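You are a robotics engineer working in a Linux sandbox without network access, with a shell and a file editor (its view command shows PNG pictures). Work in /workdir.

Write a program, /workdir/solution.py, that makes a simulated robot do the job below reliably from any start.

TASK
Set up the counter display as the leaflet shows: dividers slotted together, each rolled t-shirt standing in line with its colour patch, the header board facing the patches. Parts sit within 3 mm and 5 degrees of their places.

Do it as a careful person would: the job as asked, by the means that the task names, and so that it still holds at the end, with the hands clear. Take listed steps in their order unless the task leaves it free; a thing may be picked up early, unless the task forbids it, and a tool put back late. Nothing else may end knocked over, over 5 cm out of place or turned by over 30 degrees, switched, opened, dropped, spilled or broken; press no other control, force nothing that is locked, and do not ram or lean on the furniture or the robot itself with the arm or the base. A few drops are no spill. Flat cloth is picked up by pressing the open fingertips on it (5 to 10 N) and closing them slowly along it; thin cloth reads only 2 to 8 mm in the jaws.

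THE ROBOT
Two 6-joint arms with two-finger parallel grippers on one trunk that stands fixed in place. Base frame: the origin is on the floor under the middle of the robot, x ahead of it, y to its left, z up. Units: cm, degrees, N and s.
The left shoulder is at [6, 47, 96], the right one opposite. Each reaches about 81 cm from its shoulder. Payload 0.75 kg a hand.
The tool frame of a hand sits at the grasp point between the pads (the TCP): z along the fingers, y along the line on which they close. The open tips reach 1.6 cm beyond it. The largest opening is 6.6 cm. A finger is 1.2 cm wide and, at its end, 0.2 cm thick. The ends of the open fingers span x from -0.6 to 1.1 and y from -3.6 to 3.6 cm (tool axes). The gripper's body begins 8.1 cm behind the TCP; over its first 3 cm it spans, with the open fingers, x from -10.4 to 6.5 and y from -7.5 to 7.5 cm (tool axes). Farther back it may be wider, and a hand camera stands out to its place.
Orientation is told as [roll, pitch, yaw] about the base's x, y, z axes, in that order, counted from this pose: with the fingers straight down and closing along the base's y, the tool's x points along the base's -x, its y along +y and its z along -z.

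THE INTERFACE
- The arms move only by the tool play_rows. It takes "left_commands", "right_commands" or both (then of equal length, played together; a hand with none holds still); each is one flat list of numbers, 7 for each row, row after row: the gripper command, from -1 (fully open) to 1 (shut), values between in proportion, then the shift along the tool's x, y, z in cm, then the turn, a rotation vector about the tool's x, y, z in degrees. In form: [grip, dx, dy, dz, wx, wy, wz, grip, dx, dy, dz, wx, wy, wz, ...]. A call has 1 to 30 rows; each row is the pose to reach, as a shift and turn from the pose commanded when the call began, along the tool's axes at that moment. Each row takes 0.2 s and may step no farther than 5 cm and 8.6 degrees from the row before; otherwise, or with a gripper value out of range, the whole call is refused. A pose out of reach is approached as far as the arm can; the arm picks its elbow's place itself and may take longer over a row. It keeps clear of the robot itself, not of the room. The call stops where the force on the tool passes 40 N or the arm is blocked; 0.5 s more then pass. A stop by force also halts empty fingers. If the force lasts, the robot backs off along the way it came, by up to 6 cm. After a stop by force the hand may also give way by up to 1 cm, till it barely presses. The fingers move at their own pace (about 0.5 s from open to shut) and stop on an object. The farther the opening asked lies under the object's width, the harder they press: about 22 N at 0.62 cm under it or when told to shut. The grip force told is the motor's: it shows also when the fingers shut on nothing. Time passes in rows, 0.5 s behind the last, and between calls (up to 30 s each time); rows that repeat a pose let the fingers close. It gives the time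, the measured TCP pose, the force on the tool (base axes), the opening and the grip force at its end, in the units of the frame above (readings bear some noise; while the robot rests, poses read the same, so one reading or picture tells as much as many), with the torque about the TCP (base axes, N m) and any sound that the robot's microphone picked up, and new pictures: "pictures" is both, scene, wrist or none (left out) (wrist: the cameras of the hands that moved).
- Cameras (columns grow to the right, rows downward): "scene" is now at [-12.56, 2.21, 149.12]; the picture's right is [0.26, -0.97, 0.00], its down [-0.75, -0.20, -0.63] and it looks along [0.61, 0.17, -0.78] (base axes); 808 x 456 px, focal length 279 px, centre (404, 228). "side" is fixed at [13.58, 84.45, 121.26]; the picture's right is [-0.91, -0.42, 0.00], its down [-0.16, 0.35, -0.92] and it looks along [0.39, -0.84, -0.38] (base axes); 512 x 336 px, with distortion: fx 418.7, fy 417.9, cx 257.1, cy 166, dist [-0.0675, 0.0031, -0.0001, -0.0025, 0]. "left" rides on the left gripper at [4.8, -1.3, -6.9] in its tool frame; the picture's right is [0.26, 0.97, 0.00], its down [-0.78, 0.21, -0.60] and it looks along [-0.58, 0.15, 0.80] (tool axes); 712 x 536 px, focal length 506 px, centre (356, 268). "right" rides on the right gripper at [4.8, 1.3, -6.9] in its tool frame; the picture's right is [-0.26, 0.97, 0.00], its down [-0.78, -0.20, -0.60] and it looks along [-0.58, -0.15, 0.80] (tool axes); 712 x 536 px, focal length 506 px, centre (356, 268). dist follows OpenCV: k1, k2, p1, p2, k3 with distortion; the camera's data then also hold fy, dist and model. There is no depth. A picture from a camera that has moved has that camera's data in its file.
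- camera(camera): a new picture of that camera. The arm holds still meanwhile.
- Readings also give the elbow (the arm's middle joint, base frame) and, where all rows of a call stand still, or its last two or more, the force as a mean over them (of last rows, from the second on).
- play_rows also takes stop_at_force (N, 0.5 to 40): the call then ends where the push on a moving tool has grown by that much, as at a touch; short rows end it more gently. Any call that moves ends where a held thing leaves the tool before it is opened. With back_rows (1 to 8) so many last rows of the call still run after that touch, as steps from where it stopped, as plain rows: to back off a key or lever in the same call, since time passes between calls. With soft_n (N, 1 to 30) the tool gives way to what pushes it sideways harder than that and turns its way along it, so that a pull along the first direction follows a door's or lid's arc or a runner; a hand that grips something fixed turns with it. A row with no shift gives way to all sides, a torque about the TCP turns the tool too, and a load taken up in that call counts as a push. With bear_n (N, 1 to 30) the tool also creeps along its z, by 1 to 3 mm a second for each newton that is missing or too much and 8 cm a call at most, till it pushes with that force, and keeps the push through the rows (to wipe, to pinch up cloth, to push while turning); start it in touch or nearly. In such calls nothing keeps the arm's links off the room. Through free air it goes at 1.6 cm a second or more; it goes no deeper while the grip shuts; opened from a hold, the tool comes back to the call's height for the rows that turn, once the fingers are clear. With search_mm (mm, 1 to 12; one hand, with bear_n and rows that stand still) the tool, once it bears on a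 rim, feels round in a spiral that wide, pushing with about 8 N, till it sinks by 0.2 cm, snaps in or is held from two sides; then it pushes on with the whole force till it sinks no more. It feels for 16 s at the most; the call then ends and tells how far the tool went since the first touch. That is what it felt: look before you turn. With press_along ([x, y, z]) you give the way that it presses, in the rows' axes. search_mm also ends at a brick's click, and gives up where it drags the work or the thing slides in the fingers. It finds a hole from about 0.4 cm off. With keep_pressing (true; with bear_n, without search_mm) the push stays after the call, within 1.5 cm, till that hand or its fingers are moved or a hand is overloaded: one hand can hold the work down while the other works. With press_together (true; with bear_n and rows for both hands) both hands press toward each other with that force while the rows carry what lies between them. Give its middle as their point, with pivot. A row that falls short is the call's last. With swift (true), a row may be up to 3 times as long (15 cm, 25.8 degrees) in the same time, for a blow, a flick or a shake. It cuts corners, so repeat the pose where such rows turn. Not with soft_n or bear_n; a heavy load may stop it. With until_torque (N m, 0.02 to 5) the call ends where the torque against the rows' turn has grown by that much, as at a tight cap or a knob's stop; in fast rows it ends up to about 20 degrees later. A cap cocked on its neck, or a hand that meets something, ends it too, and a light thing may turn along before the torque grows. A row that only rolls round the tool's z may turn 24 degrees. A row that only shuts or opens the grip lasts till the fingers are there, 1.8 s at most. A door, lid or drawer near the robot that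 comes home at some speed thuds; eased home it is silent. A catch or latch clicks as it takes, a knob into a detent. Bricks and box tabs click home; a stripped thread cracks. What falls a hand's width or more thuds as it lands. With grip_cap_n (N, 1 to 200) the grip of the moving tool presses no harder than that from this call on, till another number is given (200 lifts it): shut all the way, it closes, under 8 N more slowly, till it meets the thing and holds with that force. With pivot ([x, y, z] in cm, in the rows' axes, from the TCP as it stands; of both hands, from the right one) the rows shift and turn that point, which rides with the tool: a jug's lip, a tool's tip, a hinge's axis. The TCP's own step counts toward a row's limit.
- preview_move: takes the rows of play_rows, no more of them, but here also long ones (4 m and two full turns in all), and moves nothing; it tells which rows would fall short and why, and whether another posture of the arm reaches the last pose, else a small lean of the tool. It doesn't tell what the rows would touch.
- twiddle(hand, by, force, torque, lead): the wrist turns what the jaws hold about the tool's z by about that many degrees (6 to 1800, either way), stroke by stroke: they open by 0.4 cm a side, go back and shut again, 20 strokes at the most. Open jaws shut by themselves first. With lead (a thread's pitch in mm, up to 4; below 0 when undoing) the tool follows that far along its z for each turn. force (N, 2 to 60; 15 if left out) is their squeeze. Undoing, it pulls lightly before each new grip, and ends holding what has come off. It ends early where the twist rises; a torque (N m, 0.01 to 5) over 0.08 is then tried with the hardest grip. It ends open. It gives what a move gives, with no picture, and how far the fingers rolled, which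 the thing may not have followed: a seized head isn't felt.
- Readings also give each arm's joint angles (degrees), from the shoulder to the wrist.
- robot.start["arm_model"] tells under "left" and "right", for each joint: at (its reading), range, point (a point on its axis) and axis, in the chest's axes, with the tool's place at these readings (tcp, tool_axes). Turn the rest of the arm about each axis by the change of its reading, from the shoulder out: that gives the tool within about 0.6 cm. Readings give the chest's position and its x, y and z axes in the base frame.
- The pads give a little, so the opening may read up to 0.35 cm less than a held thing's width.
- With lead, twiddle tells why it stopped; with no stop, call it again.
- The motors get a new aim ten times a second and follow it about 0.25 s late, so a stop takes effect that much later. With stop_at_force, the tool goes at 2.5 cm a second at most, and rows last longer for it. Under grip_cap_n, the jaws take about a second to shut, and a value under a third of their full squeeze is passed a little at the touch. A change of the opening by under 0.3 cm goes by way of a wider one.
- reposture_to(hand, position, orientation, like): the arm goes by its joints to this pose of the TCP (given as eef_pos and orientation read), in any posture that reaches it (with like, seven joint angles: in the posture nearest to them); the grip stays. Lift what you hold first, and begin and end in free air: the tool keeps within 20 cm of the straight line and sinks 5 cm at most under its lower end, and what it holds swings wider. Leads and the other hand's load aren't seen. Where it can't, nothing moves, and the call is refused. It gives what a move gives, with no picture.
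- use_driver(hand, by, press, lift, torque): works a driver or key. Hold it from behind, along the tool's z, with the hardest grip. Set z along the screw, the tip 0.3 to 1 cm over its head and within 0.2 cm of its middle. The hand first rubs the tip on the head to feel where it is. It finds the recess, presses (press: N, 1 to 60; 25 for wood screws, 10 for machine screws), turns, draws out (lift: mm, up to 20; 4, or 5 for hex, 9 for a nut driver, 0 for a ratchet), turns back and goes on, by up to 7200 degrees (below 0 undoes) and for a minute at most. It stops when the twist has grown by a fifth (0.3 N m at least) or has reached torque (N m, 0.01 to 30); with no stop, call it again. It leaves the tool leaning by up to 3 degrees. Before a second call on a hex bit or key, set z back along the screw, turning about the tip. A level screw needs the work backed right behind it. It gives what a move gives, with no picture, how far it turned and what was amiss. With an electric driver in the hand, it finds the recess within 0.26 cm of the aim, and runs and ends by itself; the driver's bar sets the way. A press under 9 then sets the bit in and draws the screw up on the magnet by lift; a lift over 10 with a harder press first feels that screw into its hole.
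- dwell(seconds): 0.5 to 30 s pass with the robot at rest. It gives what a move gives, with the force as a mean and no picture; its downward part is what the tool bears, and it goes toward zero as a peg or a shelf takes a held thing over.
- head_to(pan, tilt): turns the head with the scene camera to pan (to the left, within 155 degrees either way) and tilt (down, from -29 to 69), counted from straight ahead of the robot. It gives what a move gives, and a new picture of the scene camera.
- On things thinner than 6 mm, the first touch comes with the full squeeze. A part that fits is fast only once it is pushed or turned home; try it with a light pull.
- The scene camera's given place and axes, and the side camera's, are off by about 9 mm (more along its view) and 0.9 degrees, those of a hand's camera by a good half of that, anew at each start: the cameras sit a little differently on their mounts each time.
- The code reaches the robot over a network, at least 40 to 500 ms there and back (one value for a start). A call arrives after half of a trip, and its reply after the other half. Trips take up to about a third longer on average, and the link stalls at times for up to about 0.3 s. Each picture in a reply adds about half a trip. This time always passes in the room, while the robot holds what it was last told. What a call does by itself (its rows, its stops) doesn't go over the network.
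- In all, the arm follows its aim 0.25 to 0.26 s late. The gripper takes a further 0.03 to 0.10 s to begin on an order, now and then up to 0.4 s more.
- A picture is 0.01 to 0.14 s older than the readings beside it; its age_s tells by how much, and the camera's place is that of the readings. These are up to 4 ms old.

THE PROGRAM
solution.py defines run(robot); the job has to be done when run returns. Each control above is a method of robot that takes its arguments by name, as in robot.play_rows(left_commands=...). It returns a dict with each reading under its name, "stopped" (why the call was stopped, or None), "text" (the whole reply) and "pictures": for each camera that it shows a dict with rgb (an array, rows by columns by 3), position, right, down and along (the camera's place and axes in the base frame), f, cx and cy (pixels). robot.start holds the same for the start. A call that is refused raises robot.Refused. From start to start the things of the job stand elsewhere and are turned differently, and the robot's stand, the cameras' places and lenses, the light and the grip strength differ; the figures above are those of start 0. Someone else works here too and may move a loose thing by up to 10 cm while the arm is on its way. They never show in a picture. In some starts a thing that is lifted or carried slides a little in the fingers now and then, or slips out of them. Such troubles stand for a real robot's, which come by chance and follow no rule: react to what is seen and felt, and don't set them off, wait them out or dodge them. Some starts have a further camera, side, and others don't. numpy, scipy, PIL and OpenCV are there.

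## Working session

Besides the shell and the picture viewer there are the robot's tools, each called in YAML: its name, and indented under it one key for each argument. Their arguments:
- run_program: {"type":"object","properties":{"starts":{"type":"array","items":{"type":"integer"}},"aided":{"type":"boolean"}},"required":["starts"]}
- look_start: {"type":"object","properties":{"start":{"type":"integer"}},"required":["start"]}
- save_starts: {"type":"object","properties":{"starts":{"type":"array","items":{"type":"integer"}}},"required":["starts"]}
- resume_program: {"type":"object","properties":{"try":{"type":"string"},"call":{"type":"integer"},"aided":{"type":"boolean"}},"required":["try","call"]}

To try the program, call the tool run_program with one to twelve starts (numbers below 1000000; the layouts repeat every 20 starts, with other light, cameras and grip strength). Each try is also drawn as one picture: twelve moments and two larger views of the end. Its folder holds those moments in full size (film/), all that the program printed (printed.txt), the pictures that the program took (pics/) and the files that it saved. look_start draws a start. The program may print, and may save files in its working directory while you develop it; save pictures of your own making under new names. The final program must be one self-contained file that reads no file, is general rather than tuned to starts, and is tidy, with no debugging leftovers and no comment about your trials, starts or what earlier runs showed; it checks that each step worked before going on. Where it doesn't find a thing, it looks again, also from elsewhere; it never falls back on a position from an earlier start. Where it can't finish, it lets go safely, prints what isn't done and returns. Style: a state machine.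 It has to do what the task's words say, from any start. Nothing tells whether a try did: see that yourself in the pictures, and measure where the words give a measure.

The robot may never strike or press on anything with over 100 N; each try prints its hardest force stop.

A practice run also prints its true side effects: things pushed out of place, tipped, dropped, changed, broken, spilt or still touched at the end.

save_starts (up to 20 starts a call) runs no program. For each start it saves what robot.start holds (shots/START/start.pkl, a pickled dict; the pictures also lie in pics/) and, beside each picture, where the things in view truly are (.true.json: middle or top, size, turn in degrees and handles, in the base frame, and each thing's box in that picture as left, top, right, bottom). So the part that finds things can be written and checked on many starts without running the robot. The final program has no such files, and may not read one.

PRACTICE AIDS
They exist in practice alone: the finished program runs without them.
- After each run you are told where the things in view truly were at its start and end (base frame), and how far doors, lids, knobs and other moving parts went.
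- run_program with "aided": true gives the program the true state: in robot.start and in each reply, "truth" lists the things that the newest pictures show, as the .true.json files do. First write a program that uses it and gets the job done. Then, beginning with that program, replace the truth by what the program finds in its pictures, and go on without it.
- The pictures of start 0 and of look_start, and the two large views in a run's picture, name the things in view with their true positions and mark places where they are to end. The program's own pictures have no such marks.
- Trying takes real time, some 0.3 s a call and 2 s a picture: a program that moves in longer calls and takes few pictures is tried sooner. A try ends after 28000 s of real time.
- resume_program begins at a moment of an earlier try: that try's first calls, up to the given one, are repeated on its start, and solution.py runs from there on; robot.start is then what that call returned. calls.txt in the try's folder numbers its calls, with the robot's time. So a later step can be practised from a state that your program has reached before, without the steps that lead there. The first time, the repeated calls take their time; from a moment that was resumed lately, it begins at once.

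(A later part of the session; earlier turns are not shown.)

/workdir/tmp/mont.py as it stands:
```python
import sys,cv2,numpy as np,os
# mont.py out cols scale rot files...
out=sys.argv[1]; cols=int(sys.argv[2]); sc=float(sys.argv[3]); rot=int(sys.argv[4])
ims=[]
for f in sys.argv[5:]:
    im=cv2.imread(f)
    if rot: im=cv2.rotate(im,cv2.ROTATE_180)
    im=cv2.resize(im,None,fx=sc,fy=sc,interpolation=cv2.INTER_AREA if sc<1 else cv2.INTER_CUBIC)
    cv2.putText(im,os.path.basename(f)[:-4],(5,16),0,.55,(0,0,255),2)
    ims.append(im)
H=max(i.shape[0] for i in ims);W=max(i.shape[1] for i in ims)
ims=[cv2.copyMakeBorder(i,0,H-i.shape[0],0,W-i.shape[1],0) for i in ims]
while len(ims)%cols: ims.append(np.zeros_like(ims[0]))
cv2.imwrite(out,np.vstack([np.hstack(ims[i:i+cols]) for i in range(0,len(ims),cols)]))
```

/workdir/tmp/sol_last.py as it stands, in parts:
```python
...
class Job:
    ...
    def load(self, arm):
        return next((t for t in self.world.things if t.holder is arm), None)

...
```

View /workdir/runs/014_start64/film.png

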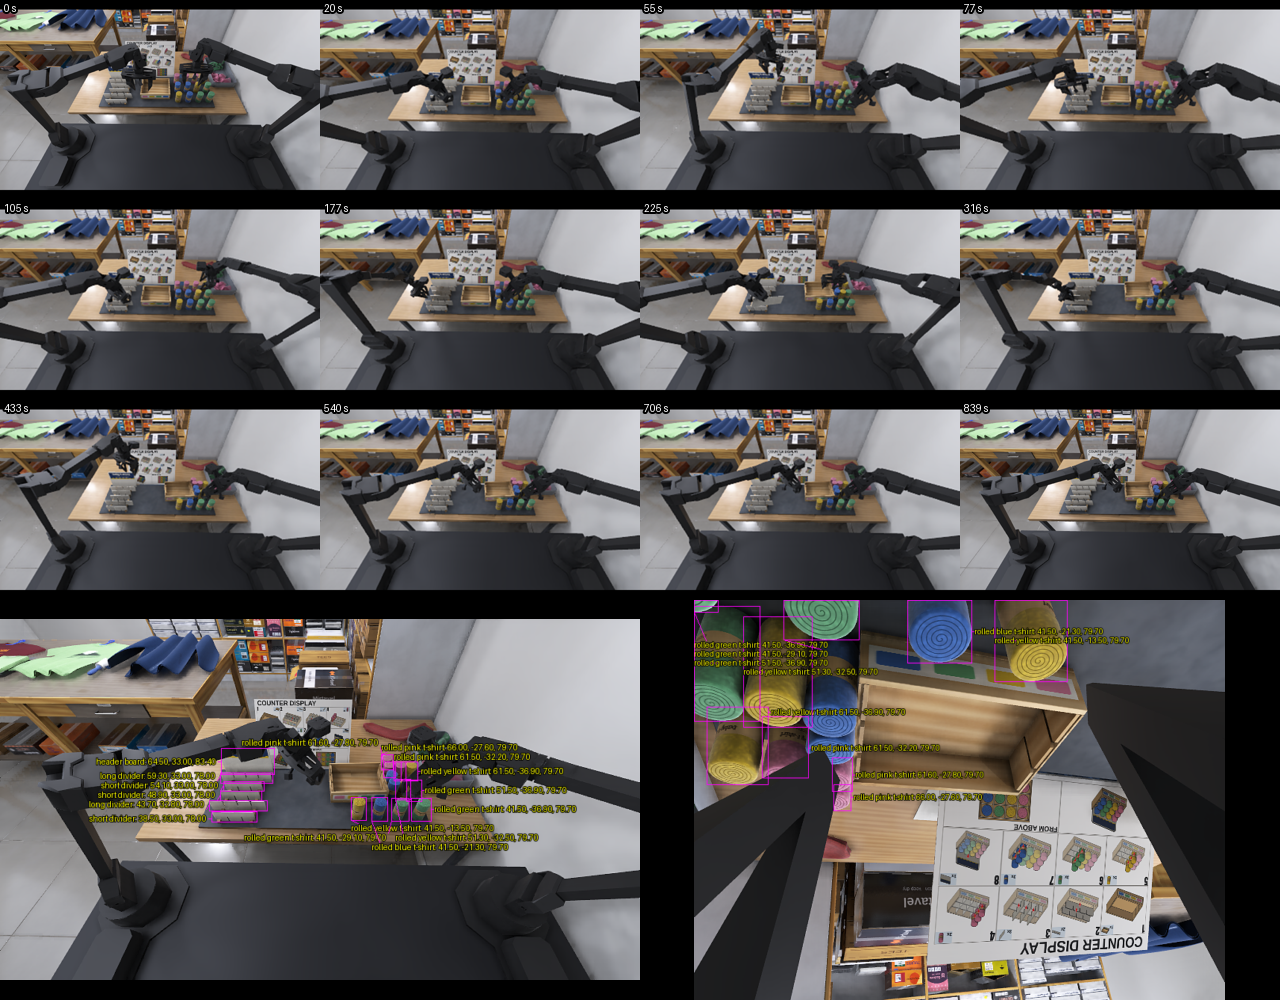

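```bash
cd /workdir; python tmp/mont.py tmp/m.png 2 0.9 0 runs/014_start64/ov/{027,034,036,038}.jpg; python - <<'E'
import pickle,numpy as np
np.set_printoptions(precision=2,suppress=True,linewidth=200)
s,log=pickle.load(open('/workdir/runs/014_start64/log.pkl','rb'))
for i in range(29,34):
    n,k,r=log[i]; rows=np.reshape(k.get('left_commands',[]),(-1,7))
    print(i+1,n,len(rows),r['time_s'],r['left_eef_pos'],r['left_orientation'],r['left_contact_force'],r['left_torque'],r['left_width'],r['stopped'],[l for l in r['text'].split('\n') if 'sound' in l or 'heard' in l])
    if i==32: print(rows[::2])
E
```

```text
30 play_rows 7 185.7 [43.97, 35.75, 79.61] [-2.1, -26.1, -85.9] [-1.2, 0.8, 0.3] [0.0, -0.05, 0.01] 2.6 None []
31 play_rows 3 187.2 [43.99, 35.69, 79.65] [-2.0, -26.3, -86.1] [-0.5, -0.2, 0.3] [0.06, 0.06, 0.01] 0.22 None []
32 play_rows 9 189.8 [43.91, 35.69, 82.3] [-2.1, -26.3, -86.0] [0.2, -0.5, -0.8] [0.04, 0.06, -0.03] 0.19 None []
33 play_rows 28 196.7 [55.27, 8.56, 88.22] [-1.8, -25.4, -85.9] [-5.3, 7.4, 5.1] [0.11, 0.25, -0.21] 0.22 None []
[[  1.    -0.53   0.28  -1.02  -0.9   -0.08   0.22]
 [  1.    -1.98   0.13  -3.97  -0.86  -0.11   0.29]
 [  1.    -2.92   0.02  -5.88  -0.84  -0.12   0.34]
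 [  1.    -3.86   0.25  -4.45   0.22   0.07   0.09]
 [  1.    -6.86   1.2   -3.     0.3    0.12   0.11]
 [  1.   -11.11   2.47  -0.94   0.61   0.17   0.14]
 [  1.   -15.97   4.02   1.4    0.71   0.24   0.2 ]
 [  1.   -20.84   5.56   3.72   0.78   0.3    0.31]
 [  1.   -25.08   6.9    5.74   0.84   0.34   0.44]
 [  1.   -28.07   7.83   7.15   0.89   0.38   0.59]
 [  1.   -29.2    8.18   7.69   0.91   0.39   0.68]
 [  1.   -28.67   8.04   8.66   1.37   0.39   0.81]
 [  1.   -28.55   8.06   8.89   1.36   0.39   0.79]
 [  1.   -28.55   8.06   8.89   1.36   0.39   0.79]]
34 play_rows 0 197.7 [55.3, 8.54, 88.21] [-1.7, -25.4, -85.9] [-3.3, 5.8, 4.4] [0.25, 0.28, -0.25] 0.22 None []
```

View /workdir/tmp/m.png

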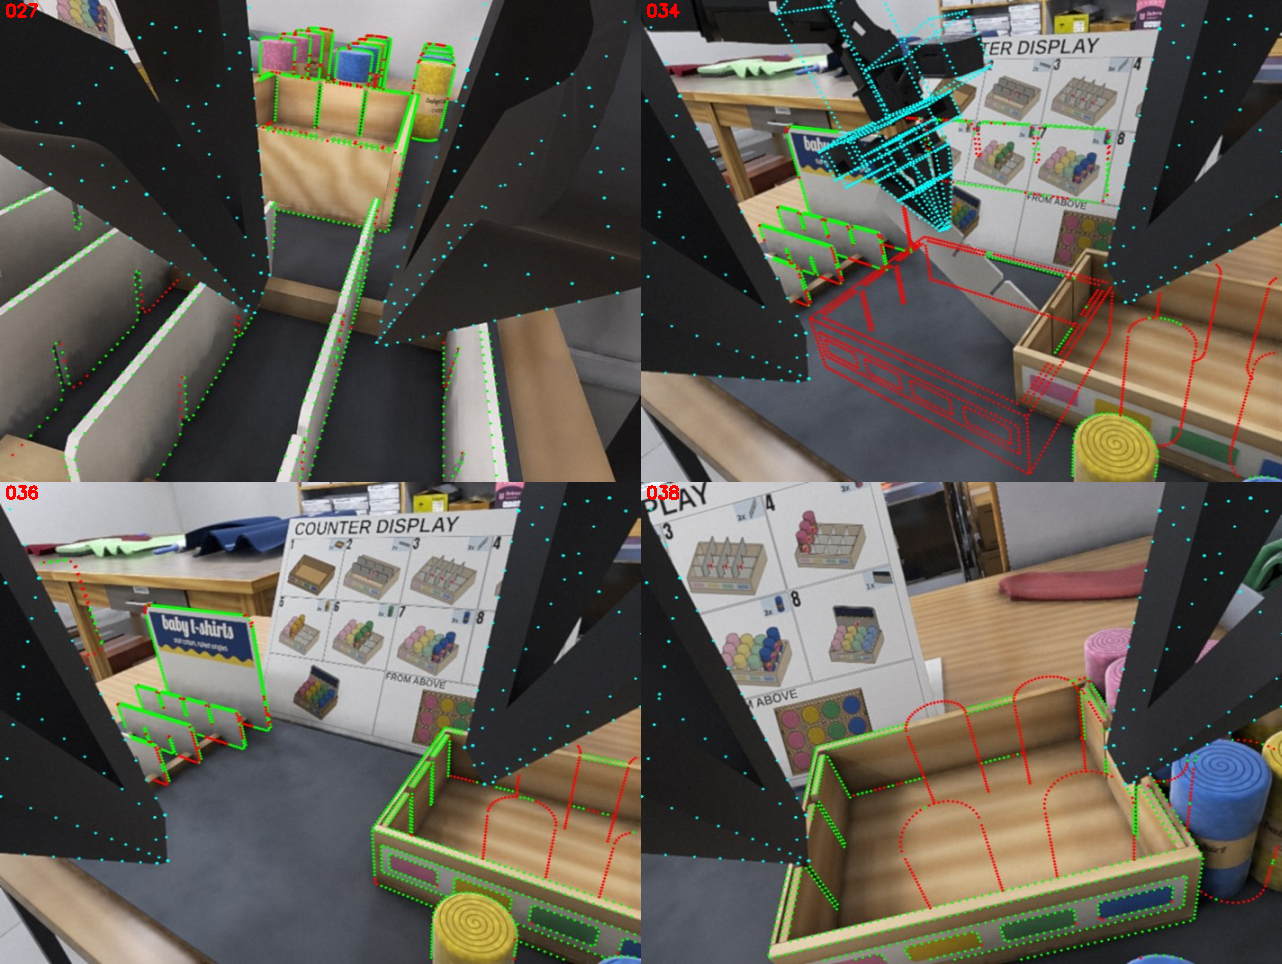

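```bash
cd /workdir; for s in 55 63; do echo == $s; grep -v " look\|check t-sh\|settle\|STAND\|^ 26 found\|best of\|end " runs/014_start$s/trace.txt | grep -v "check sh\|check he\|carry ->\|choose ->\|search ->\|recover ->\|STOPPED\|seat" | cut -c1-175 | head -42; done
```

```text
== 55
  1 find_tray -> survey t=1
 26 survey -> choose t=137
 26 == plan left lo [43.51 32.79 74.87] -> [53.72 3.78 75.51] cost 3.29 tilt 25 grip [-0.00 2.19 4.12] yaw [-90.03 -89.99] str [37.40 57.40] q 26 115 39 43; 58 48 25 60;
 32 SETBACK long divider at (2.4, 0.0) in the tray stopped in row 16 (left hand): the held thing left the tool; the commanded pose is now the measured one
 62 check long divider [59.14 32.80 74.86] 0.87 2299
 62 == plan left lo [59.14 32.80 74.86] -> [53.89 1.48 75.51] cost 17.31 tilt 45 grip [-0.00 7.07 4.99] yaw [-90.04 -88.07] str [53.38 52.70] q 53 67 49 73; 51 70 57 48;
 73 down 4.67 True lag -0.14 part [-0.02 0.09 -0.18 0.23 -0.01 0.05] tray [51.45 1.40 74.91] 1.97 w 0.19
 75 down 3.17 True lag -0.11 part [-0.04 0.06 -0.11 -0.01 -0.02 -0.02] tray [51.44 1.41 74.91] 2.02 w 0.19
 77 down 1.50 True lag 0.02 part [0.06 -0.11 -0.02 -0.04 -0.18 0.05] tray [51.44 1.41 74.91] 2.02 w 0.19
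 79 down -0.05 True lag 0.16 part [-0.00 0.07 0.08 0.19 -0.38 -0.18] tray [51.44 1.41 74.91] 2.01 w 0.19
 83 placed long divider [True True] [0.04 0.43] [0.00 -0.02 -0.03 0.03 0.43 0.01]
 83 SETBACK long divider at (-2.9, 0.0) in the tray no part is found that can be brought there
110 check long divider [53.91 1.48 75.48] 0.93 1617
110 found long divider [43.68 23.68 74.23] 34.45 [0.86 0.31 0.40] 0.63 1995 None
110 SETBACK long divider at (-2.9, 0.0) in the tray no part is found that can be brought there
135 check long divider [53.92 1.47 75.49] 0.93 1614
135 found long divider [43.64 23.65 74.40] 36.31 [0.87 0.31 0.38] 0.64 1925 None
135 SETBACK long divider at (-2.9, 0.0) in the tray no part is found that can be brought there
160 check long divider [53.93 1.47 75.49] 0.92 1617
160 found long divider [43.97 23.79 73.66] 31.08 [0.81 0.27 0.53] 0.59 1996 None
160 found long divider [79.64 -44.27 74.30] 89.98 [-0.01 -0.01 1.00] 0.67 882 None
160 == plan right lo [79.64 -44.27 74.30] -> [48.58 1.31 75.51] cost 11.45 tilt 20 grip [-0.00 -8.09 5.14] yaw [-0.02 91.98] str [58.81 54.75] q 63 39 3 58; 50 62 22 58;
175 SETBACK long divider at (-2.9, 0.0) in the tray the part does not get over its place
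178 SETBACK long divider at (-2.9, 0.0) in the tray this grip no longer suits the place
188 put_back -> choose t=1032 w 2.56
188 == plan right lo [79.76 -44.52 74.44] -> [48.59 1.29 75.51] cost 11.75 tilt 20 grip [-0.00 8.09 5.14] yaw [0.08 92.06] str [58.96 54.77] q 63 38 2 58; 50 62 22 58;
204 SETBACK long divider at (-2.9, 0.0) in the tray the part does not get over its place
214 put_back -> choose t=1134 w 2.56
217 finish -> report t=1144 w 6.55
217 report -> None t=1144 w 6.55
== 63
  1 find_tray -> survey t=1
 26 survey -> choose t=138
 26 == plan left lo [44.07 33.42 74.97] -> [54.51 4.49 75.54] cost 3.52 tilt 25 grip [-0.00 2.19 4.12] yaw [-89.55 -89.58] str [37.84 57.86] q 26 114 36 44; 60 46 23 62;
 31 SETBACK long divider at (2.4, 0.0) in the tray stopped in row 10 (left hand): the held thing left the tool; the commanded pose is now the measured one
 61 check long divider [59.72 33.55 74.91] 0.85 2293
 61 found long divider [44.12 33.51 74.87] 0.32 [-0.00 0.00 1.00] 0.86 2114 None
 61 == plan left lo [44.12 33.51 74.87] -> [54.50 4.47 75.54] cost 3.53 tilt 25 grip [-0.00 2.19 4.12] yaw [-89.68 -89.61] str [37.86 57.86] q 26 114 37 44; 60 46 23 62;
 68 SETBACK long divider at (2.4, 0.0) in the tray stopped in row 16 (left hand): the held thing left the tool; the commanded pose is now the measured one
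 98 check long divider [59.72 33.55 74.91] 0.85 2297
 98 found short divider [49.30 33.56 75.00] 0.54 [-0.08 -0.01 1.00] 0.83 1652 None
 98 found short divider [54.95 33.50 75.06] 0.55 [-0.04 -0.01 1.00] 0.69 1762 None
 98 == plan left lo [59.72 33.55 74.91] -> [54.77 3.12 75.54] cost 17.31 tilt 45 grip [-0.00 7.07 4.99] yaw [-89.63 -88.53] str [53.77 53.12] q 53 66 46 74; 51 69 54 51;
100 SETBACK long divider at (2.4, 0.0) in the tray a part is not where it was
128 check long divider [59.69 33.54 74.93] 0.84 2202
128 == plan left lo [59.69 33.54 74.93] -> [54.78 3.13 75.54] cost 17.34 tilt 45 grip [-0.00 7.07 4.99] yaw [-89.60 -88.54] str [53.76 53.13] q 53 66 46 74; 51 69 54 51;
141 down 4.67 True lag 0.14 part [-0.05 0.09 -0.44 3.02 -0.31 0.00] tray [52.38 3.08 74.94] 1.38 w 0.19
143 down 3.17 True lag -0.03 part [0.04 0.08 -0.12 0.36 0.30 0.15] tray [52.37 3.08 74.94] 1.40 w 0.19
145 down 1.50 True lag -0.19 part [0.04 0.12 -0.26 0.40 0.12 0.21] tray [52.37 3.08 74.94] 1.41 w 0.19
147 down -0.05 True lag 0.20 part [0.02 0.07 0.17 0.07 -0.11 0.14] tray [52.37 3.09 74.94] 1.42 w 0.19
151 placed long divider [True True] [0.06 0.59] [-0.00 0.04 0.02 -0.05 -0.59 -0.02]
151 SETBACK long divider at (-2.9, 0.0) in the tray no part is found that can be brought there
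178 check long divider [54.78 3.17 75.54] 0.88 2266
178 SETBACK long divider at (-2.9, 0.0) in the tray no part is found that can be brought there
203 check long divider [54.78 3.17 75.54] 0.86 2243
203 SETBACK long divider at (-2.9, 0.0) in the tray no part is found that can be brought there
228 check long divider [54.78 3.17 75.54] 0.89 2123
228 SETBACK long divider at (-2.9, 0.0) in the tray no part is found that can be brought there
253 check long divider [54.78 3.17 75.54] 0.89 2047
253 found long divider [31.36 -37.45 74.94] 0.68 [-0.04 -0.01 1.00] 0.60 560 None
253 SETBACK long divider at (-2.9, 0.0) in the tray no part is found that can be brought there
278 check long divider [54.78 3.18 75.53] 0.90 2025
278 SETBACK long divider at (-2.9, 0.0) in the tray no part is found that can be brought there
278 finish -> report t=1645 w 6.59
278 report -> None t=1645 w 6.59
```

```bash
cd /workdir; ls runs/014_start55/ov | tr '\n' ' ' | cut -c1-400; echo; ls runs/014_start63/ov | tr '\n' ' '| cut -c1-700
```

```text
006.jpg 007.jpg 009.jpg 011.jpg 013.jpg 014.jpg 015.jpg 016.jpg 018.jpg 019.jpg 020.jpg 021.jpg 022.jpg 023.jpg 024.jpg 025.jpg 027.jpg 038.jpg 039.jpg 041.jpg 042.jpg 043.jpg 044.jpg 045.jpg 046.jpg 048.jpg 049.jpg 051.jpg 052.jpg 053.jpg 054.jpg 055.jpg 056.jpg 057.jpg 058.jpg 060.jpg 061.jpg 064.jpg 069.jpg 070.jpg 073.jpg 075.jpg 077.jpg 079.jpg 082.jpg 083.jpg 086.jpg 087.jpg 089.jpg 090.jpg 

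006.jpg 007.jpg 009.jpg 011.jpg 013.jpg 014.jpg 015.jpg 016.jpg 018.jpg 019.jpg 020.jpg 021.jpg 022.jpg 023.jpg 024.jpg 025.jpg 027.jpg 037.jpg 038.jpg 040.jpg 041.jpg 042.jpg 043.jpg 044.jpg 045.jpg 047.jpg 048.jpg 050.jpg 051.jpg 052.jpg 053.jpg 054.jpg 055.jpg 056.jpg 057.jpg 059.jpg 060.jpg 062.jpg 074.jpg 075.jpg 077.jpg 078.jpg 079.jpg 080.jpg 081.jpg 082.jpg 084.jpg 085.jpg 087.jpg 088.jpg 089.jpg 090.jpg 091.jpg 092.jpg 093.jpg 094.jpg 096.jpg 097.jpg 100.jpg 104.jpg 105.jpg 107.jpg 108.jpg 109.jpg 110.jpg 111.jpg 112.jpg 114.jpg 115.jpg 117.jpg 118.jpg 119.jpg 120.jpg 121.jpg 122.jpg 123.jpg 124.jpg 126.jpg 127.jpg 130.jpg 135.jpg 136.jpg 141.jpg 143.jpg 145.jpg 147.jpg 150.jpg 151.
```

```bash
cd /workdir; python tmp/mont.py tmp/m.png 3 0.62 0 runs/014_start55/ov/{042,043,044}.jpg runs/014_start63/ov/{078,079,080}.jpg runs/014_start63/ov/{159,160,161}.jpg; python - <<'E'
import pickle,numpy as np
np.set_printoptions(precision=2,suppress=True,linewidth=200)
for d,cs in (('55',[32]),('63',[31,68]),('57',None),('54',None),('61',None)):
  s,log=pickle.load(open('/workdir/runs/014_start%s/log.pkl'%d,'rb'))
  for i,(n,k,r) in enumerate(log):
    if r.get('stopped'):
        h='left' if 'left_commands' in k else 'right'
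        print(d,i+1,r['stopped'][:17],'rows',len(k[h+'_commands'])//7,log[i-1][2][h+'_eef_pos'],'->',r[h+'_eef_pos'],r[h+'_contact_force'],r[h+'_width'],'dt %.1f'%(r['time_s']-log[i-1][2]['time_s']),[l[:90] for l in r['text'].split('\n') if 'sound' in l or 'heard' in l or 'thud' in l])
E
```

```text
55 32 stopped in row 16 rows 28 [43.93, 35.36, 82.3] -> [49.4, 19.7, 87.65] [3.8, -0.2, -0.8] 0.0 dt 4.0 []
63 31 stopped in row 10 rows 28 [43.63, 35.17, 81.97] -> [44.46, 33.5, 87.58] [2.9, -0.5, -1.2] 0.0 dt 2.7 []
63 68 stopped in row 16 rows 28 [43.69, 35.26, 82.02] -> [49.95, 17.46, 86.93] [4.0, -1.1, 0.0] 0.0 dt 4.0 []
57 134 stopped in row 13 rows 21 [54.83, 37.32, 82.77] -> [55.14, 34.25, 93.52] [0.8, 0.6, 0.4] 0.0 dt 3.6 ['heard: thud']
57 352 stopped in row 9  rows 25 [51.6, -29.37, 86.08] -> [51.6, -29.13, 95.51] [0.6, 0.8, 1.8] 0.0 dt 2.7 []
57 404 stopped in row 9  rows 9 [51.49, -37.22, 83.61] -> [51.55, -37.33, 86.29] [-0.7, 1.2, 0.0] 0.0 dt 2.6 []
54 401 stopped in row 9  rows 26 [51.66, -36.92, 86.18] -> [51.5, -36.74, 95.39] [0.4, 0.0, 0.5] 0.0 dt 3.1 []
61 201 stopped in row 9  rows 23 [61.52, -20.56, 85.37] -> [61.13, -20.38, 94.85] [-5.7, -1.8, -1.3] 0.0 dt 2.7 []
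```

View /workdir/tmp/m.png

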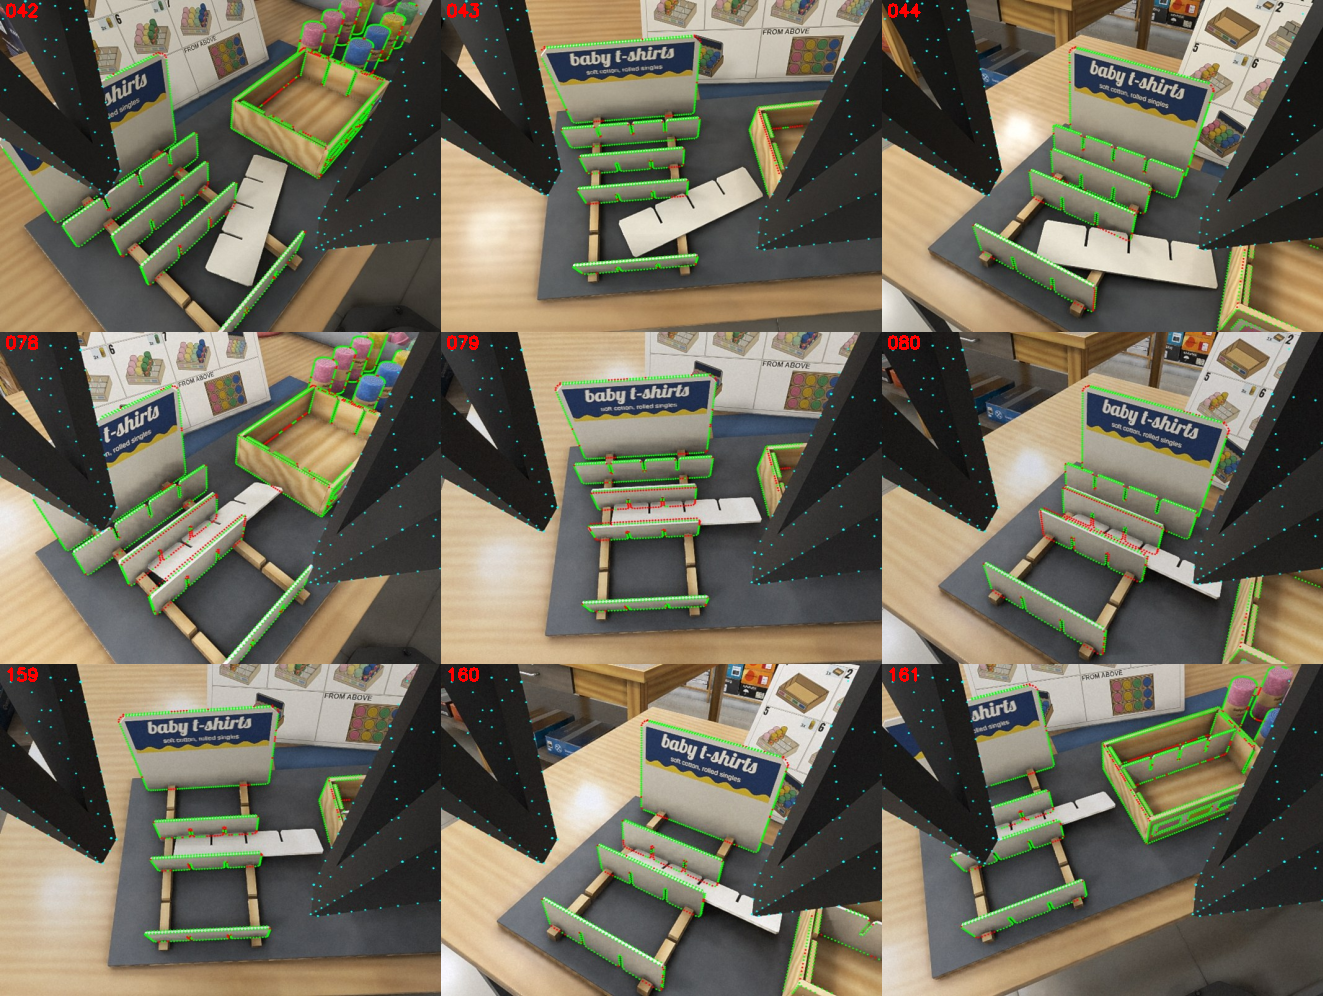

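```bash
cd /workdir; grep -h " look .* l .*\(lo\|sh\|he\)\*" runs/014_start5[3469]/trace.txt | grep -o "^ *[0-9]*  look [0-9]* l\|\(lo\|sh\|he\)\*:[0-9./]*" | paste - - | awk '{printf "%s %s | ", $3,$5}'; echo; f=$(grep -h " look .* l .*\(lo\|sh\|he\)\*" runs/014_start59/trace.txt | awk '{printf "runs/014_start59/ov/%03d.jpg ", $3}'); python tmp/mont.py tmp/m.png 3 0.62 0 $f; grep -A45 "^134 SETBACK" runs/014_start57/trace.txt | grep "found"
```

```text
34 lo*:0.96/52 | 60 lo*:0.90/71 | 92 sh*:0.90/48 | 116 sh*:0.88/49 | 143 sh*:0.85/48 | 490 he*:1.00/32 | 33 lo*:0.93/44 | 56 lo*:0.88/56 | 90 sh*:0.88/33 | 112 sh*:0.71/38 | 164 sh*:0.76/38 | 551 he*:1.00/29 | 34 lo*:0.94/33 | 56 lo*:0.82/34 | 93 sh*:0.85/20 | 117 sh*:0.75/24 | 144 sh*:0.67/27 | 463 he*:0.50/8 | 34 lo*:0.91/47 | 56 lo*:0.93/73 | 90 sh*:0.76/42 | 114 sh*:0.89/44 | 140 sh*:0.72/43 | 439 he*:0.86/37 | 
166 found short divider [55.03 33.42 76.22] 0.43 [-0.00 0.00 1.00] 0.94 1798 None
```

View /workdir/tmp/m.png

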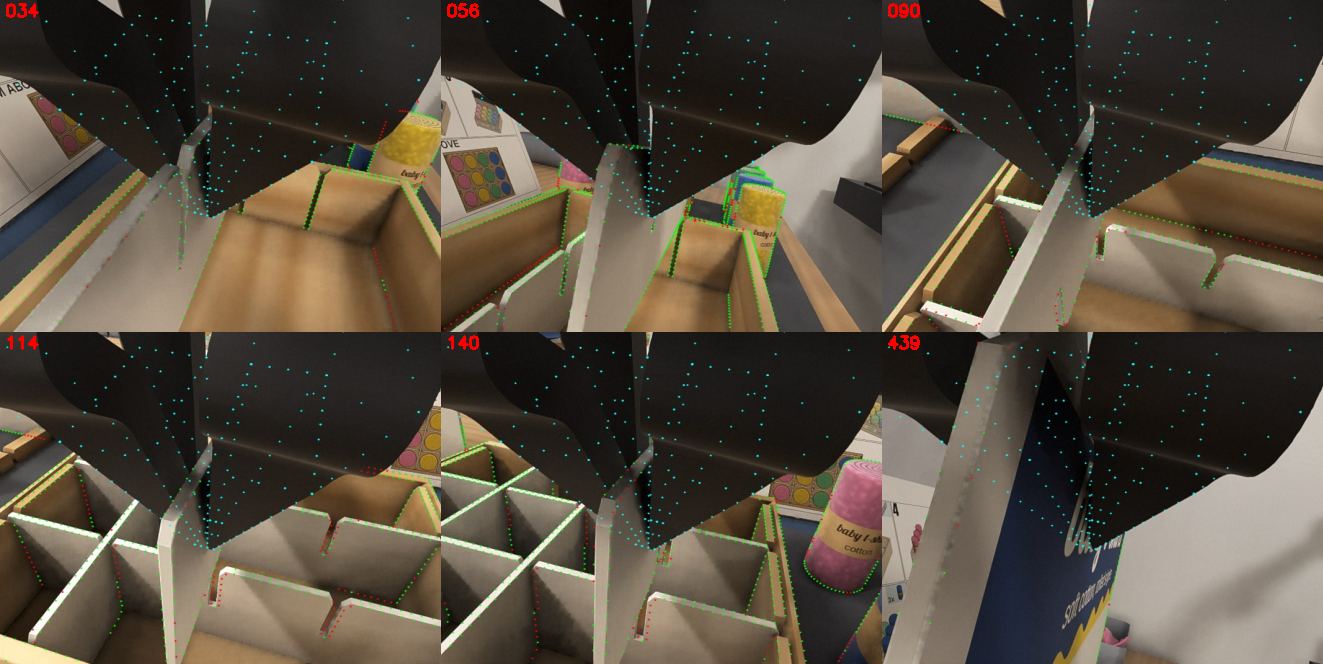

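```bash
cd /workdir; ls; wc -l src/*.py; cat build.sh; cat src/a_geometry.py
```

```text
__pycache__
bak
build.sh
dev
pics
runs
shots
solution.py
src
start0
tmp
  280 src/a_geometry.py
  176 src/b_arm.py
  391 src/c_vision.py
  144 src/d_motion.py
  274 src/e_plan.py
  134 src/f_scout.py
  417 src/g_job.py
  112 src/z_debug.py
 1928 total
#!/bin/bash
# build.sh [extra python line]
cd /workdir
{ cat src/[a-y]_*.py; echo; echo "STATES = [n for n in 'find_tray survey choose reach grasp carry align insert seat release finish search recover inspect put_back report'.split() if hasattr(Job, n)]"; cat src/z_debug.py; echo "$1"; } > ${OUT:-solution.py}
python -m py_compile ${OUT:-solution.py}
"""Sets up the counter display: dividers, rolled t-shirts and header board.

The parts are found by matching their edges in the pictures.  The same matches
calibrate both arms and their cameras, so that the program works in true poses.
A state machine (class Job) then moves one part at a time and checks each step.
Units are cm and, unless a name or a call says degrees, radians.
"""
from collections import Counter
from contextlib import suppress
from functools import lru_cache, partial
from itertools import combinations, product

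import cv2
import numpy as np
from scipy.linalg import block_diag
from scipy.spatial import ConvexHull
from scipy.spatial.transform import Rotation

X, Y, Z = np.eye(3)


# ---------------------------------------------------------------- poses

def pose(position=(0, 0, 0), rotation=np.eye(3)):
    T = np.eye(4)
    T[:3, :3], T[:3, 3] = rotation, position
    return T


def inv(T):
    return pose(-T[:3, :3].T @ T[:3, 3], T[:3, :3].T)


def apply(T, points):
    return np.asarray(points) @ T[:3, :3].T + T[:3, 3]


def rotate(vector):
    return cv2.Rodrigues(np.asarray(vector, float))[0]


def turn(axis, degrees):
    return pose(rotation=rotate(axis * np.radians(degrees)))


def step(d):
    """The pose for a shift d[:3] and a rotation vector d[3:]."""
    return pose(d[:3], rotate(d[3:]))


def gap(A, B):
    """Shift and rotation vector from B to A, along the outer axes."""
    turned = Rotation.from_matrix(A[:3, :3] @ B[:3, :3].T).as_rotvec()
    return np.r_[A[:3, 3] - B[:3, 3], turned]


def raised(T, height):
    return pose(height * Z) @ T


def adjoint(T):
    """Turns a small step in the frame T into the same motion in the outer frame."""
    R = T[:3, :3]
    return np.block([[R, np.cross(T[:3, 3], R.T).T], [np.zeros((3, 3)), R]])


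def spread(shift, degrees):
    """Covariance of a pose from its standard deviations."""
    return np.diag(np.r_[np.ones(3) * shift, np.ones(3) * np.radians(degrees)] ** 2)


def root(covariance):
    values, vectors = np.linalg.eigh(covariance)
    keep = values > 1e-12
    return vectors[:, keep] * np.sqrt(values[keep])


def norm(vectors):
    return np.linalg.norm(vectors, axis=-1)


def bearing(vector):
    return np.degrees(np.arctan2(vector[1], vector[0]))


def wrap(degrees):
    return (degrees + 180) % 360 - 180


# ---------------------------------------------------------------- shapes
# A part's frame lies in the middle of its foot, z up, x from its front to its back.

TRAY_X, TRAY_Y, TRAY_HEIGHT, TRAY_FLOOR = 8.675, 11.355, 6.17, 0.6
ENTRY = TRAY_HEIGHT - TRAY_FLOOR
PITCH, GRID_X, HEADER_X = 5.3, -0.2, 7.81
PATCH_Z = 2.40, 4.18
BOARD = 0.3
ROLL_RADIUS, ROLL_HEIGHT = 2.2, 9.0
OPEN, TIP = 6.6, 1.57
PADS = np.array([0.3, 0, 1.1])  # where the fingers pinch, in the tool frame


class Shape:
    """Convex solids that hide and obstruct, and straight edges that a camera can see."""

    def __init__(self, length=0.0, height=0.0):
        self.length, self.height = length, height
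        self.solids, self.corners = [], np.zeros((0, 3))
        self.skin = np.zeros((0, 3))
        self.edges = np.zeros((0, 4, 3))

    def solid(self, corners):
        corners = np.array(corners, float)
        planes = np.unique(ConvexHull(corners).equations.round(5), axis=0)
        touches = np.abs(corners @ planes[:, :3].T + planes[:, 3]) < 1e-3
        ridges = [np.linspace(corners[i], corners[j], int(norm(corners[i] - corners[j]) / 0.5) + 2)
                  for i, j in combinations(range(len(corners)), 2) if (touches[i] & touches[j]).sum() > 1]
        self.solids.append(planes)
        self.corners = np.vstack([self.corners, corners])
        self.skin = np.vstack([self.skin, *ridges])

    def box(self, xs, ys, zs):
        self.solid(list(product(xs, ys, zs)))

    def edge(self, a, b, *faces):
        """An edge from a to b that shows where one of its faces (their normals) does."""
        a, b = np.array(a, float), np.array(b, float)
        count = int(norm(b - a) / 0.4 + 0.3)
        along = (b - a) / norm(b - a)
        samples = [[a + (b - a) * (i + 0.5) / count, along, faces[0], faces[-1]] for i in range(count)]
        self.edges = np.concatenate([self.edges, np.reshape(samples, (-1, 4, 3))])

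    def outline(self, eye):
        """Points and directions of the edges that face an eye."""
        sight = eye - self.edges[:, 0]
        facing = np.einsum('nfi,ni->nf', self.edges[:, 2:], sight).max(1) > 0.03 * norm(sight)
        return self.edges[facing, 0], self.edges[facing, 1]

    def hides(self, eye, points, margin=-0.01):
        hidden = np.zeros(len(points), bool)
        for planes in self.solids:
            room = margin - planes[:, 3] - planes[:, :3] @ eye
            rate = (points - eye) @ planes[:, :3].T
            reach = room / np.where(rate == 0, 1e-9, rate)
            enter, leave = np.where(rate < 0, reach, 0).max(1), np.where(rate >= 0, reach, 1).min(1)
            hidden |= enter < np.minimum(leave, 1)
        return hidden

    def distance(self, points):
        return np.min([(points @ planes[:, :3].T + planes[:, 3]).max(1) for planes in self.solids], axis=0)


class Roll(Shape):
    """A rolled t-shirt: a cylinder with rounded rims, seen by its silhouette."""
    RIM = 0.3

    def __init__(self):
        super().__init__(2 * ROLL_RADIUS, ROLL_HEIGHT)
        angles = np.arange(48) * np.pi / 24
        self.ring = np.c_[np.cos(angles), np.sin(angles), 0 * angles]
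        self.solid([u * (ROLL_RADIUS - 0.08) + z * Z for u in self.ring[::3] for z in (0.12, ROLL_HEIGHT - 0.12)])
        self.skin = np.vstack([self.skin, np.outer(np.arange(1, ROLL_HEIGHT), Z)])

    def outline(self, eye):
        points, directions = [], []
        if norm(eye[:2]) > ROLL_RADIUS:
            heights = np.arange(0.6, ROLL_HEIGHT - 0.5, 0.3)
            for side in (-1, 1):
                angle = np.arctan2(eye[1], eye[0]) + side * np.arccos(ROLL_RADIUS / norm(eye[:2]))
                points.append(ROLL_RADIUS * np.array([np.cos(angle), np.sin(angle), 0]) + np.outer(heights, Z))
                directions.append(np.tile(Z, (len(heights), 1)))
        for z, outward in ((self.RIM, -Z), (ROLL_HEIGHT - self.RIM, Z)):
            core = self.ring * (ROLL_RADIUS - self.RIM) + z * Z
            across, along = ((eye - core) * self.ring).sum(1), (eye - core) @ outward
            normal = np.abs(along)[:, None] * self.ring + np.outer(np.abs(across), outward)
            grazed = across * along < 0
            points.append((core + self.RIM * normal / norm(normal)[:, None])[grazed])
            directions.append(np.cross(Z, self.ring)[grazed])
        return np.vstack(points), np.vstack(directions)

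    def distance(self, points):
        return np.maximum(norm(points[:, :2]) - ROLL_RADIUS, np.abs(points[:, 2] - ROLL_HEIGHT / 2) - ROLL_HEIGHT / 2)


def board_shape(length, height, notches=(), notches_up=False, top_corner=0.23):
    shape, half = Shape(length, height), length / 2
    near, far = (top_corner, 0.38) if notches_up else (0.38, top_corner)
    rim = [(-half, near), (near - half, 0)]
    for y in notches:
        rim += [(y - 0.51, 0), (y - 0.19, 0.32), (y - 0.19, 2.87), (y + 0.19, 2.87), (y + 0.19, 0.32), (y + 0.51, 0)]
    rim += [(half - near, 0), (half, near), (half, height - far), (half - far, height),
            (far - half, height), (-half, height - far)]
    rim = np.array([(0, y, height - z if notches_up else z) for y, z in rim], float)[::-1 if notches_up else 1]
    for a, b in zip(rim, np.roll(rim, -1, axis=0)):
        for face in (X, -X):
            shape.edge(a + face * BOARD / 2, b + face * BOARD / 2, face, np.cross(b - a, X) / norm(b - a))
    shape.box((-BOARD / 2, BOARD / 2), (-half, half), (0, height))
    return shape


def tray_shape():
    shape = Shape(2 * TRAY_Y, TRAY_HEIGHT)
    top, inner_x, inner_y, pad_y = TRAY_HEIGHT, 8.0, 10.87, 10.45
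    shape.box((-TRAY_X, TRAY_X), (-TRAY_Y, TRAY_Y), (0, TRAY_FLOOR))
    grooves = [GRID_X - PITCH / 2, GRID_X + PITCH / 2]
    pads = np.reshape([-inner_x] + [x + d for x in grooves for d in (-0.185, 0.185)] + [HEADER_X - 0.185], (3, 2))
    for s in (-1, 1):
        shape.box((s * inner_x, s * TRAY_X), (-TRAY_Y, TRAY_Y), (0, top))
        shape.box((-TRAY_X, TRAY_X), (s * pad_y, s * TRAY_Y), (0, top))
        for z, face in ((0, []), (top, [Z])):
            shape.edge((s * TRAY_X, -TRAY_Y, z), (s * TRAY_X, TRAY_Y, z), s * X, *face)
            shape.edge((-TRAY_X, s * TRAY_Y, z), (TRAY_X, s * TRAY_Y, z), s * Y, *face)
        shape.edge((s * inner_x, -pad_y, top), (s * inner_x, pad_y, top), -s * X, Z)
        shape.edge((s * inner_x, -pad_y, TRAY_FLOOR), (s * inner_x, pad_y, TRAY_FLOOR), -s * X)
        for k in (-1, 1):
            shape.edge((k * TRAY_X, s * TRAY_Y, 0), (k * TRAY_X, s * TRAY_Y, top), k * X, s * Y)
        for a, b in pads:
            shape.edge((a + 0.3, s * pad_y, top), (b - 0.3, s * pad_y, top), Z, -s * Y)
            shape.edge((a + 0.3, s * inner_y, top), (b - 0.3, s * inner_y, top), Z)
        for x in pads.ravel()[1:]:
            shape.edge((x, s * pad_y, TRAY_FLOOR), (x, s * pad_y, top - 0.3), -s * Y)
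    prints = [(-10.63, 10.63, 1.78, 4.81)] + [(y - 2, y + 2, *PATCH_Z) for y in COLUMNS]
    for y0, y1, z0, z1 in prints:
        frame = [(-TRAY_X - 0.01, y, z) for y, z in ((y0, z0), (y1, z0), (y1, z1), (y0, z1), (y0, z0))]
        for a, b in zip(frame, frame[1:]):
            shape.edge(a, b, -X)
    return shape


@lru_cache(maxsize=None)
def finger_shape(width):
    """Both fingers, in the tool frame."""
    shape = Shape()
    for s in (-1, 1):
        def at(xs, ys, zs):
            return [(x, s * (y + width / 2), z) for x, y, z in product(xs, ys, zs)]
        waist = at((-1.77, 1.76), (0.45, 2.19), [-3])
        shape.solid(waist + at((-0.15, 0.82), (0, 0.2), [TIP]))
        shape.solid(waist + at((-2.7, 2.9), (0.45, 2.5), (-5.5, -8.1)))
    return shape


def finger_edges():
    """The edges of the open fingers that their own camera sees."""
    shape = Shape()
    for s in (-1, 1):
        def at(x, y, z):
            return x, s * (y + OPEN / 2), z
        shape.edge(at(0.70, 0, TIP), at(-0.07, 0, TIP), -s * Y)
        shape.edge(at(-0.146, -0.006, 1.557), at(-1.772, 0.446, -3), -s * Y)
        shape.edge(at(0.831, 0.191, 1.583), at(1.5, 1.633, -1.728), X)
    return shape


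def wrist_shape(side):
    """The gripper's body, its cameras and the wrist, in the tool frame."""
    shape = Shape()
    shape.box((-1.8, 1.6), (-7.5, 7.5), (-9.9, -7.3))
    shape.box((-3.2, 3.2), (-3.0, 3.0), (-22.0, -9.9))
    shape.box((-10.6, -2.6), (-2.4, 2.4), (-14.0, -9.5))
    shape.box((2.6, 7.0), (-side * 2.9, side * 0.3), (-10.5, -6.3))
    return shape


def forearm_shape():
    """From the elbow to the wrist, against its x axis."""
    shape = Shape()
    shape.box((-33, 3), (-4, 4), (-4, 4))
    return shape


COLUMNS = PITCH * np.array([1.5, 0.5, -0.5, -1.5])
SHAPES = {
    'tray': tray_shape(),
    'long divider': board_shape(21.58, 5.6, (-PITCH, 0, PITCH), notches_up=True),
    'short divider': board_shape(15.5, 5.6, (-PITCH / 2, PITCH / 2)),
    'header board': board_shape(21.58, 16.5, top_corner=0.67),
    't-shirt': Roll(),
    'fingers': finger_edges(),
}
```

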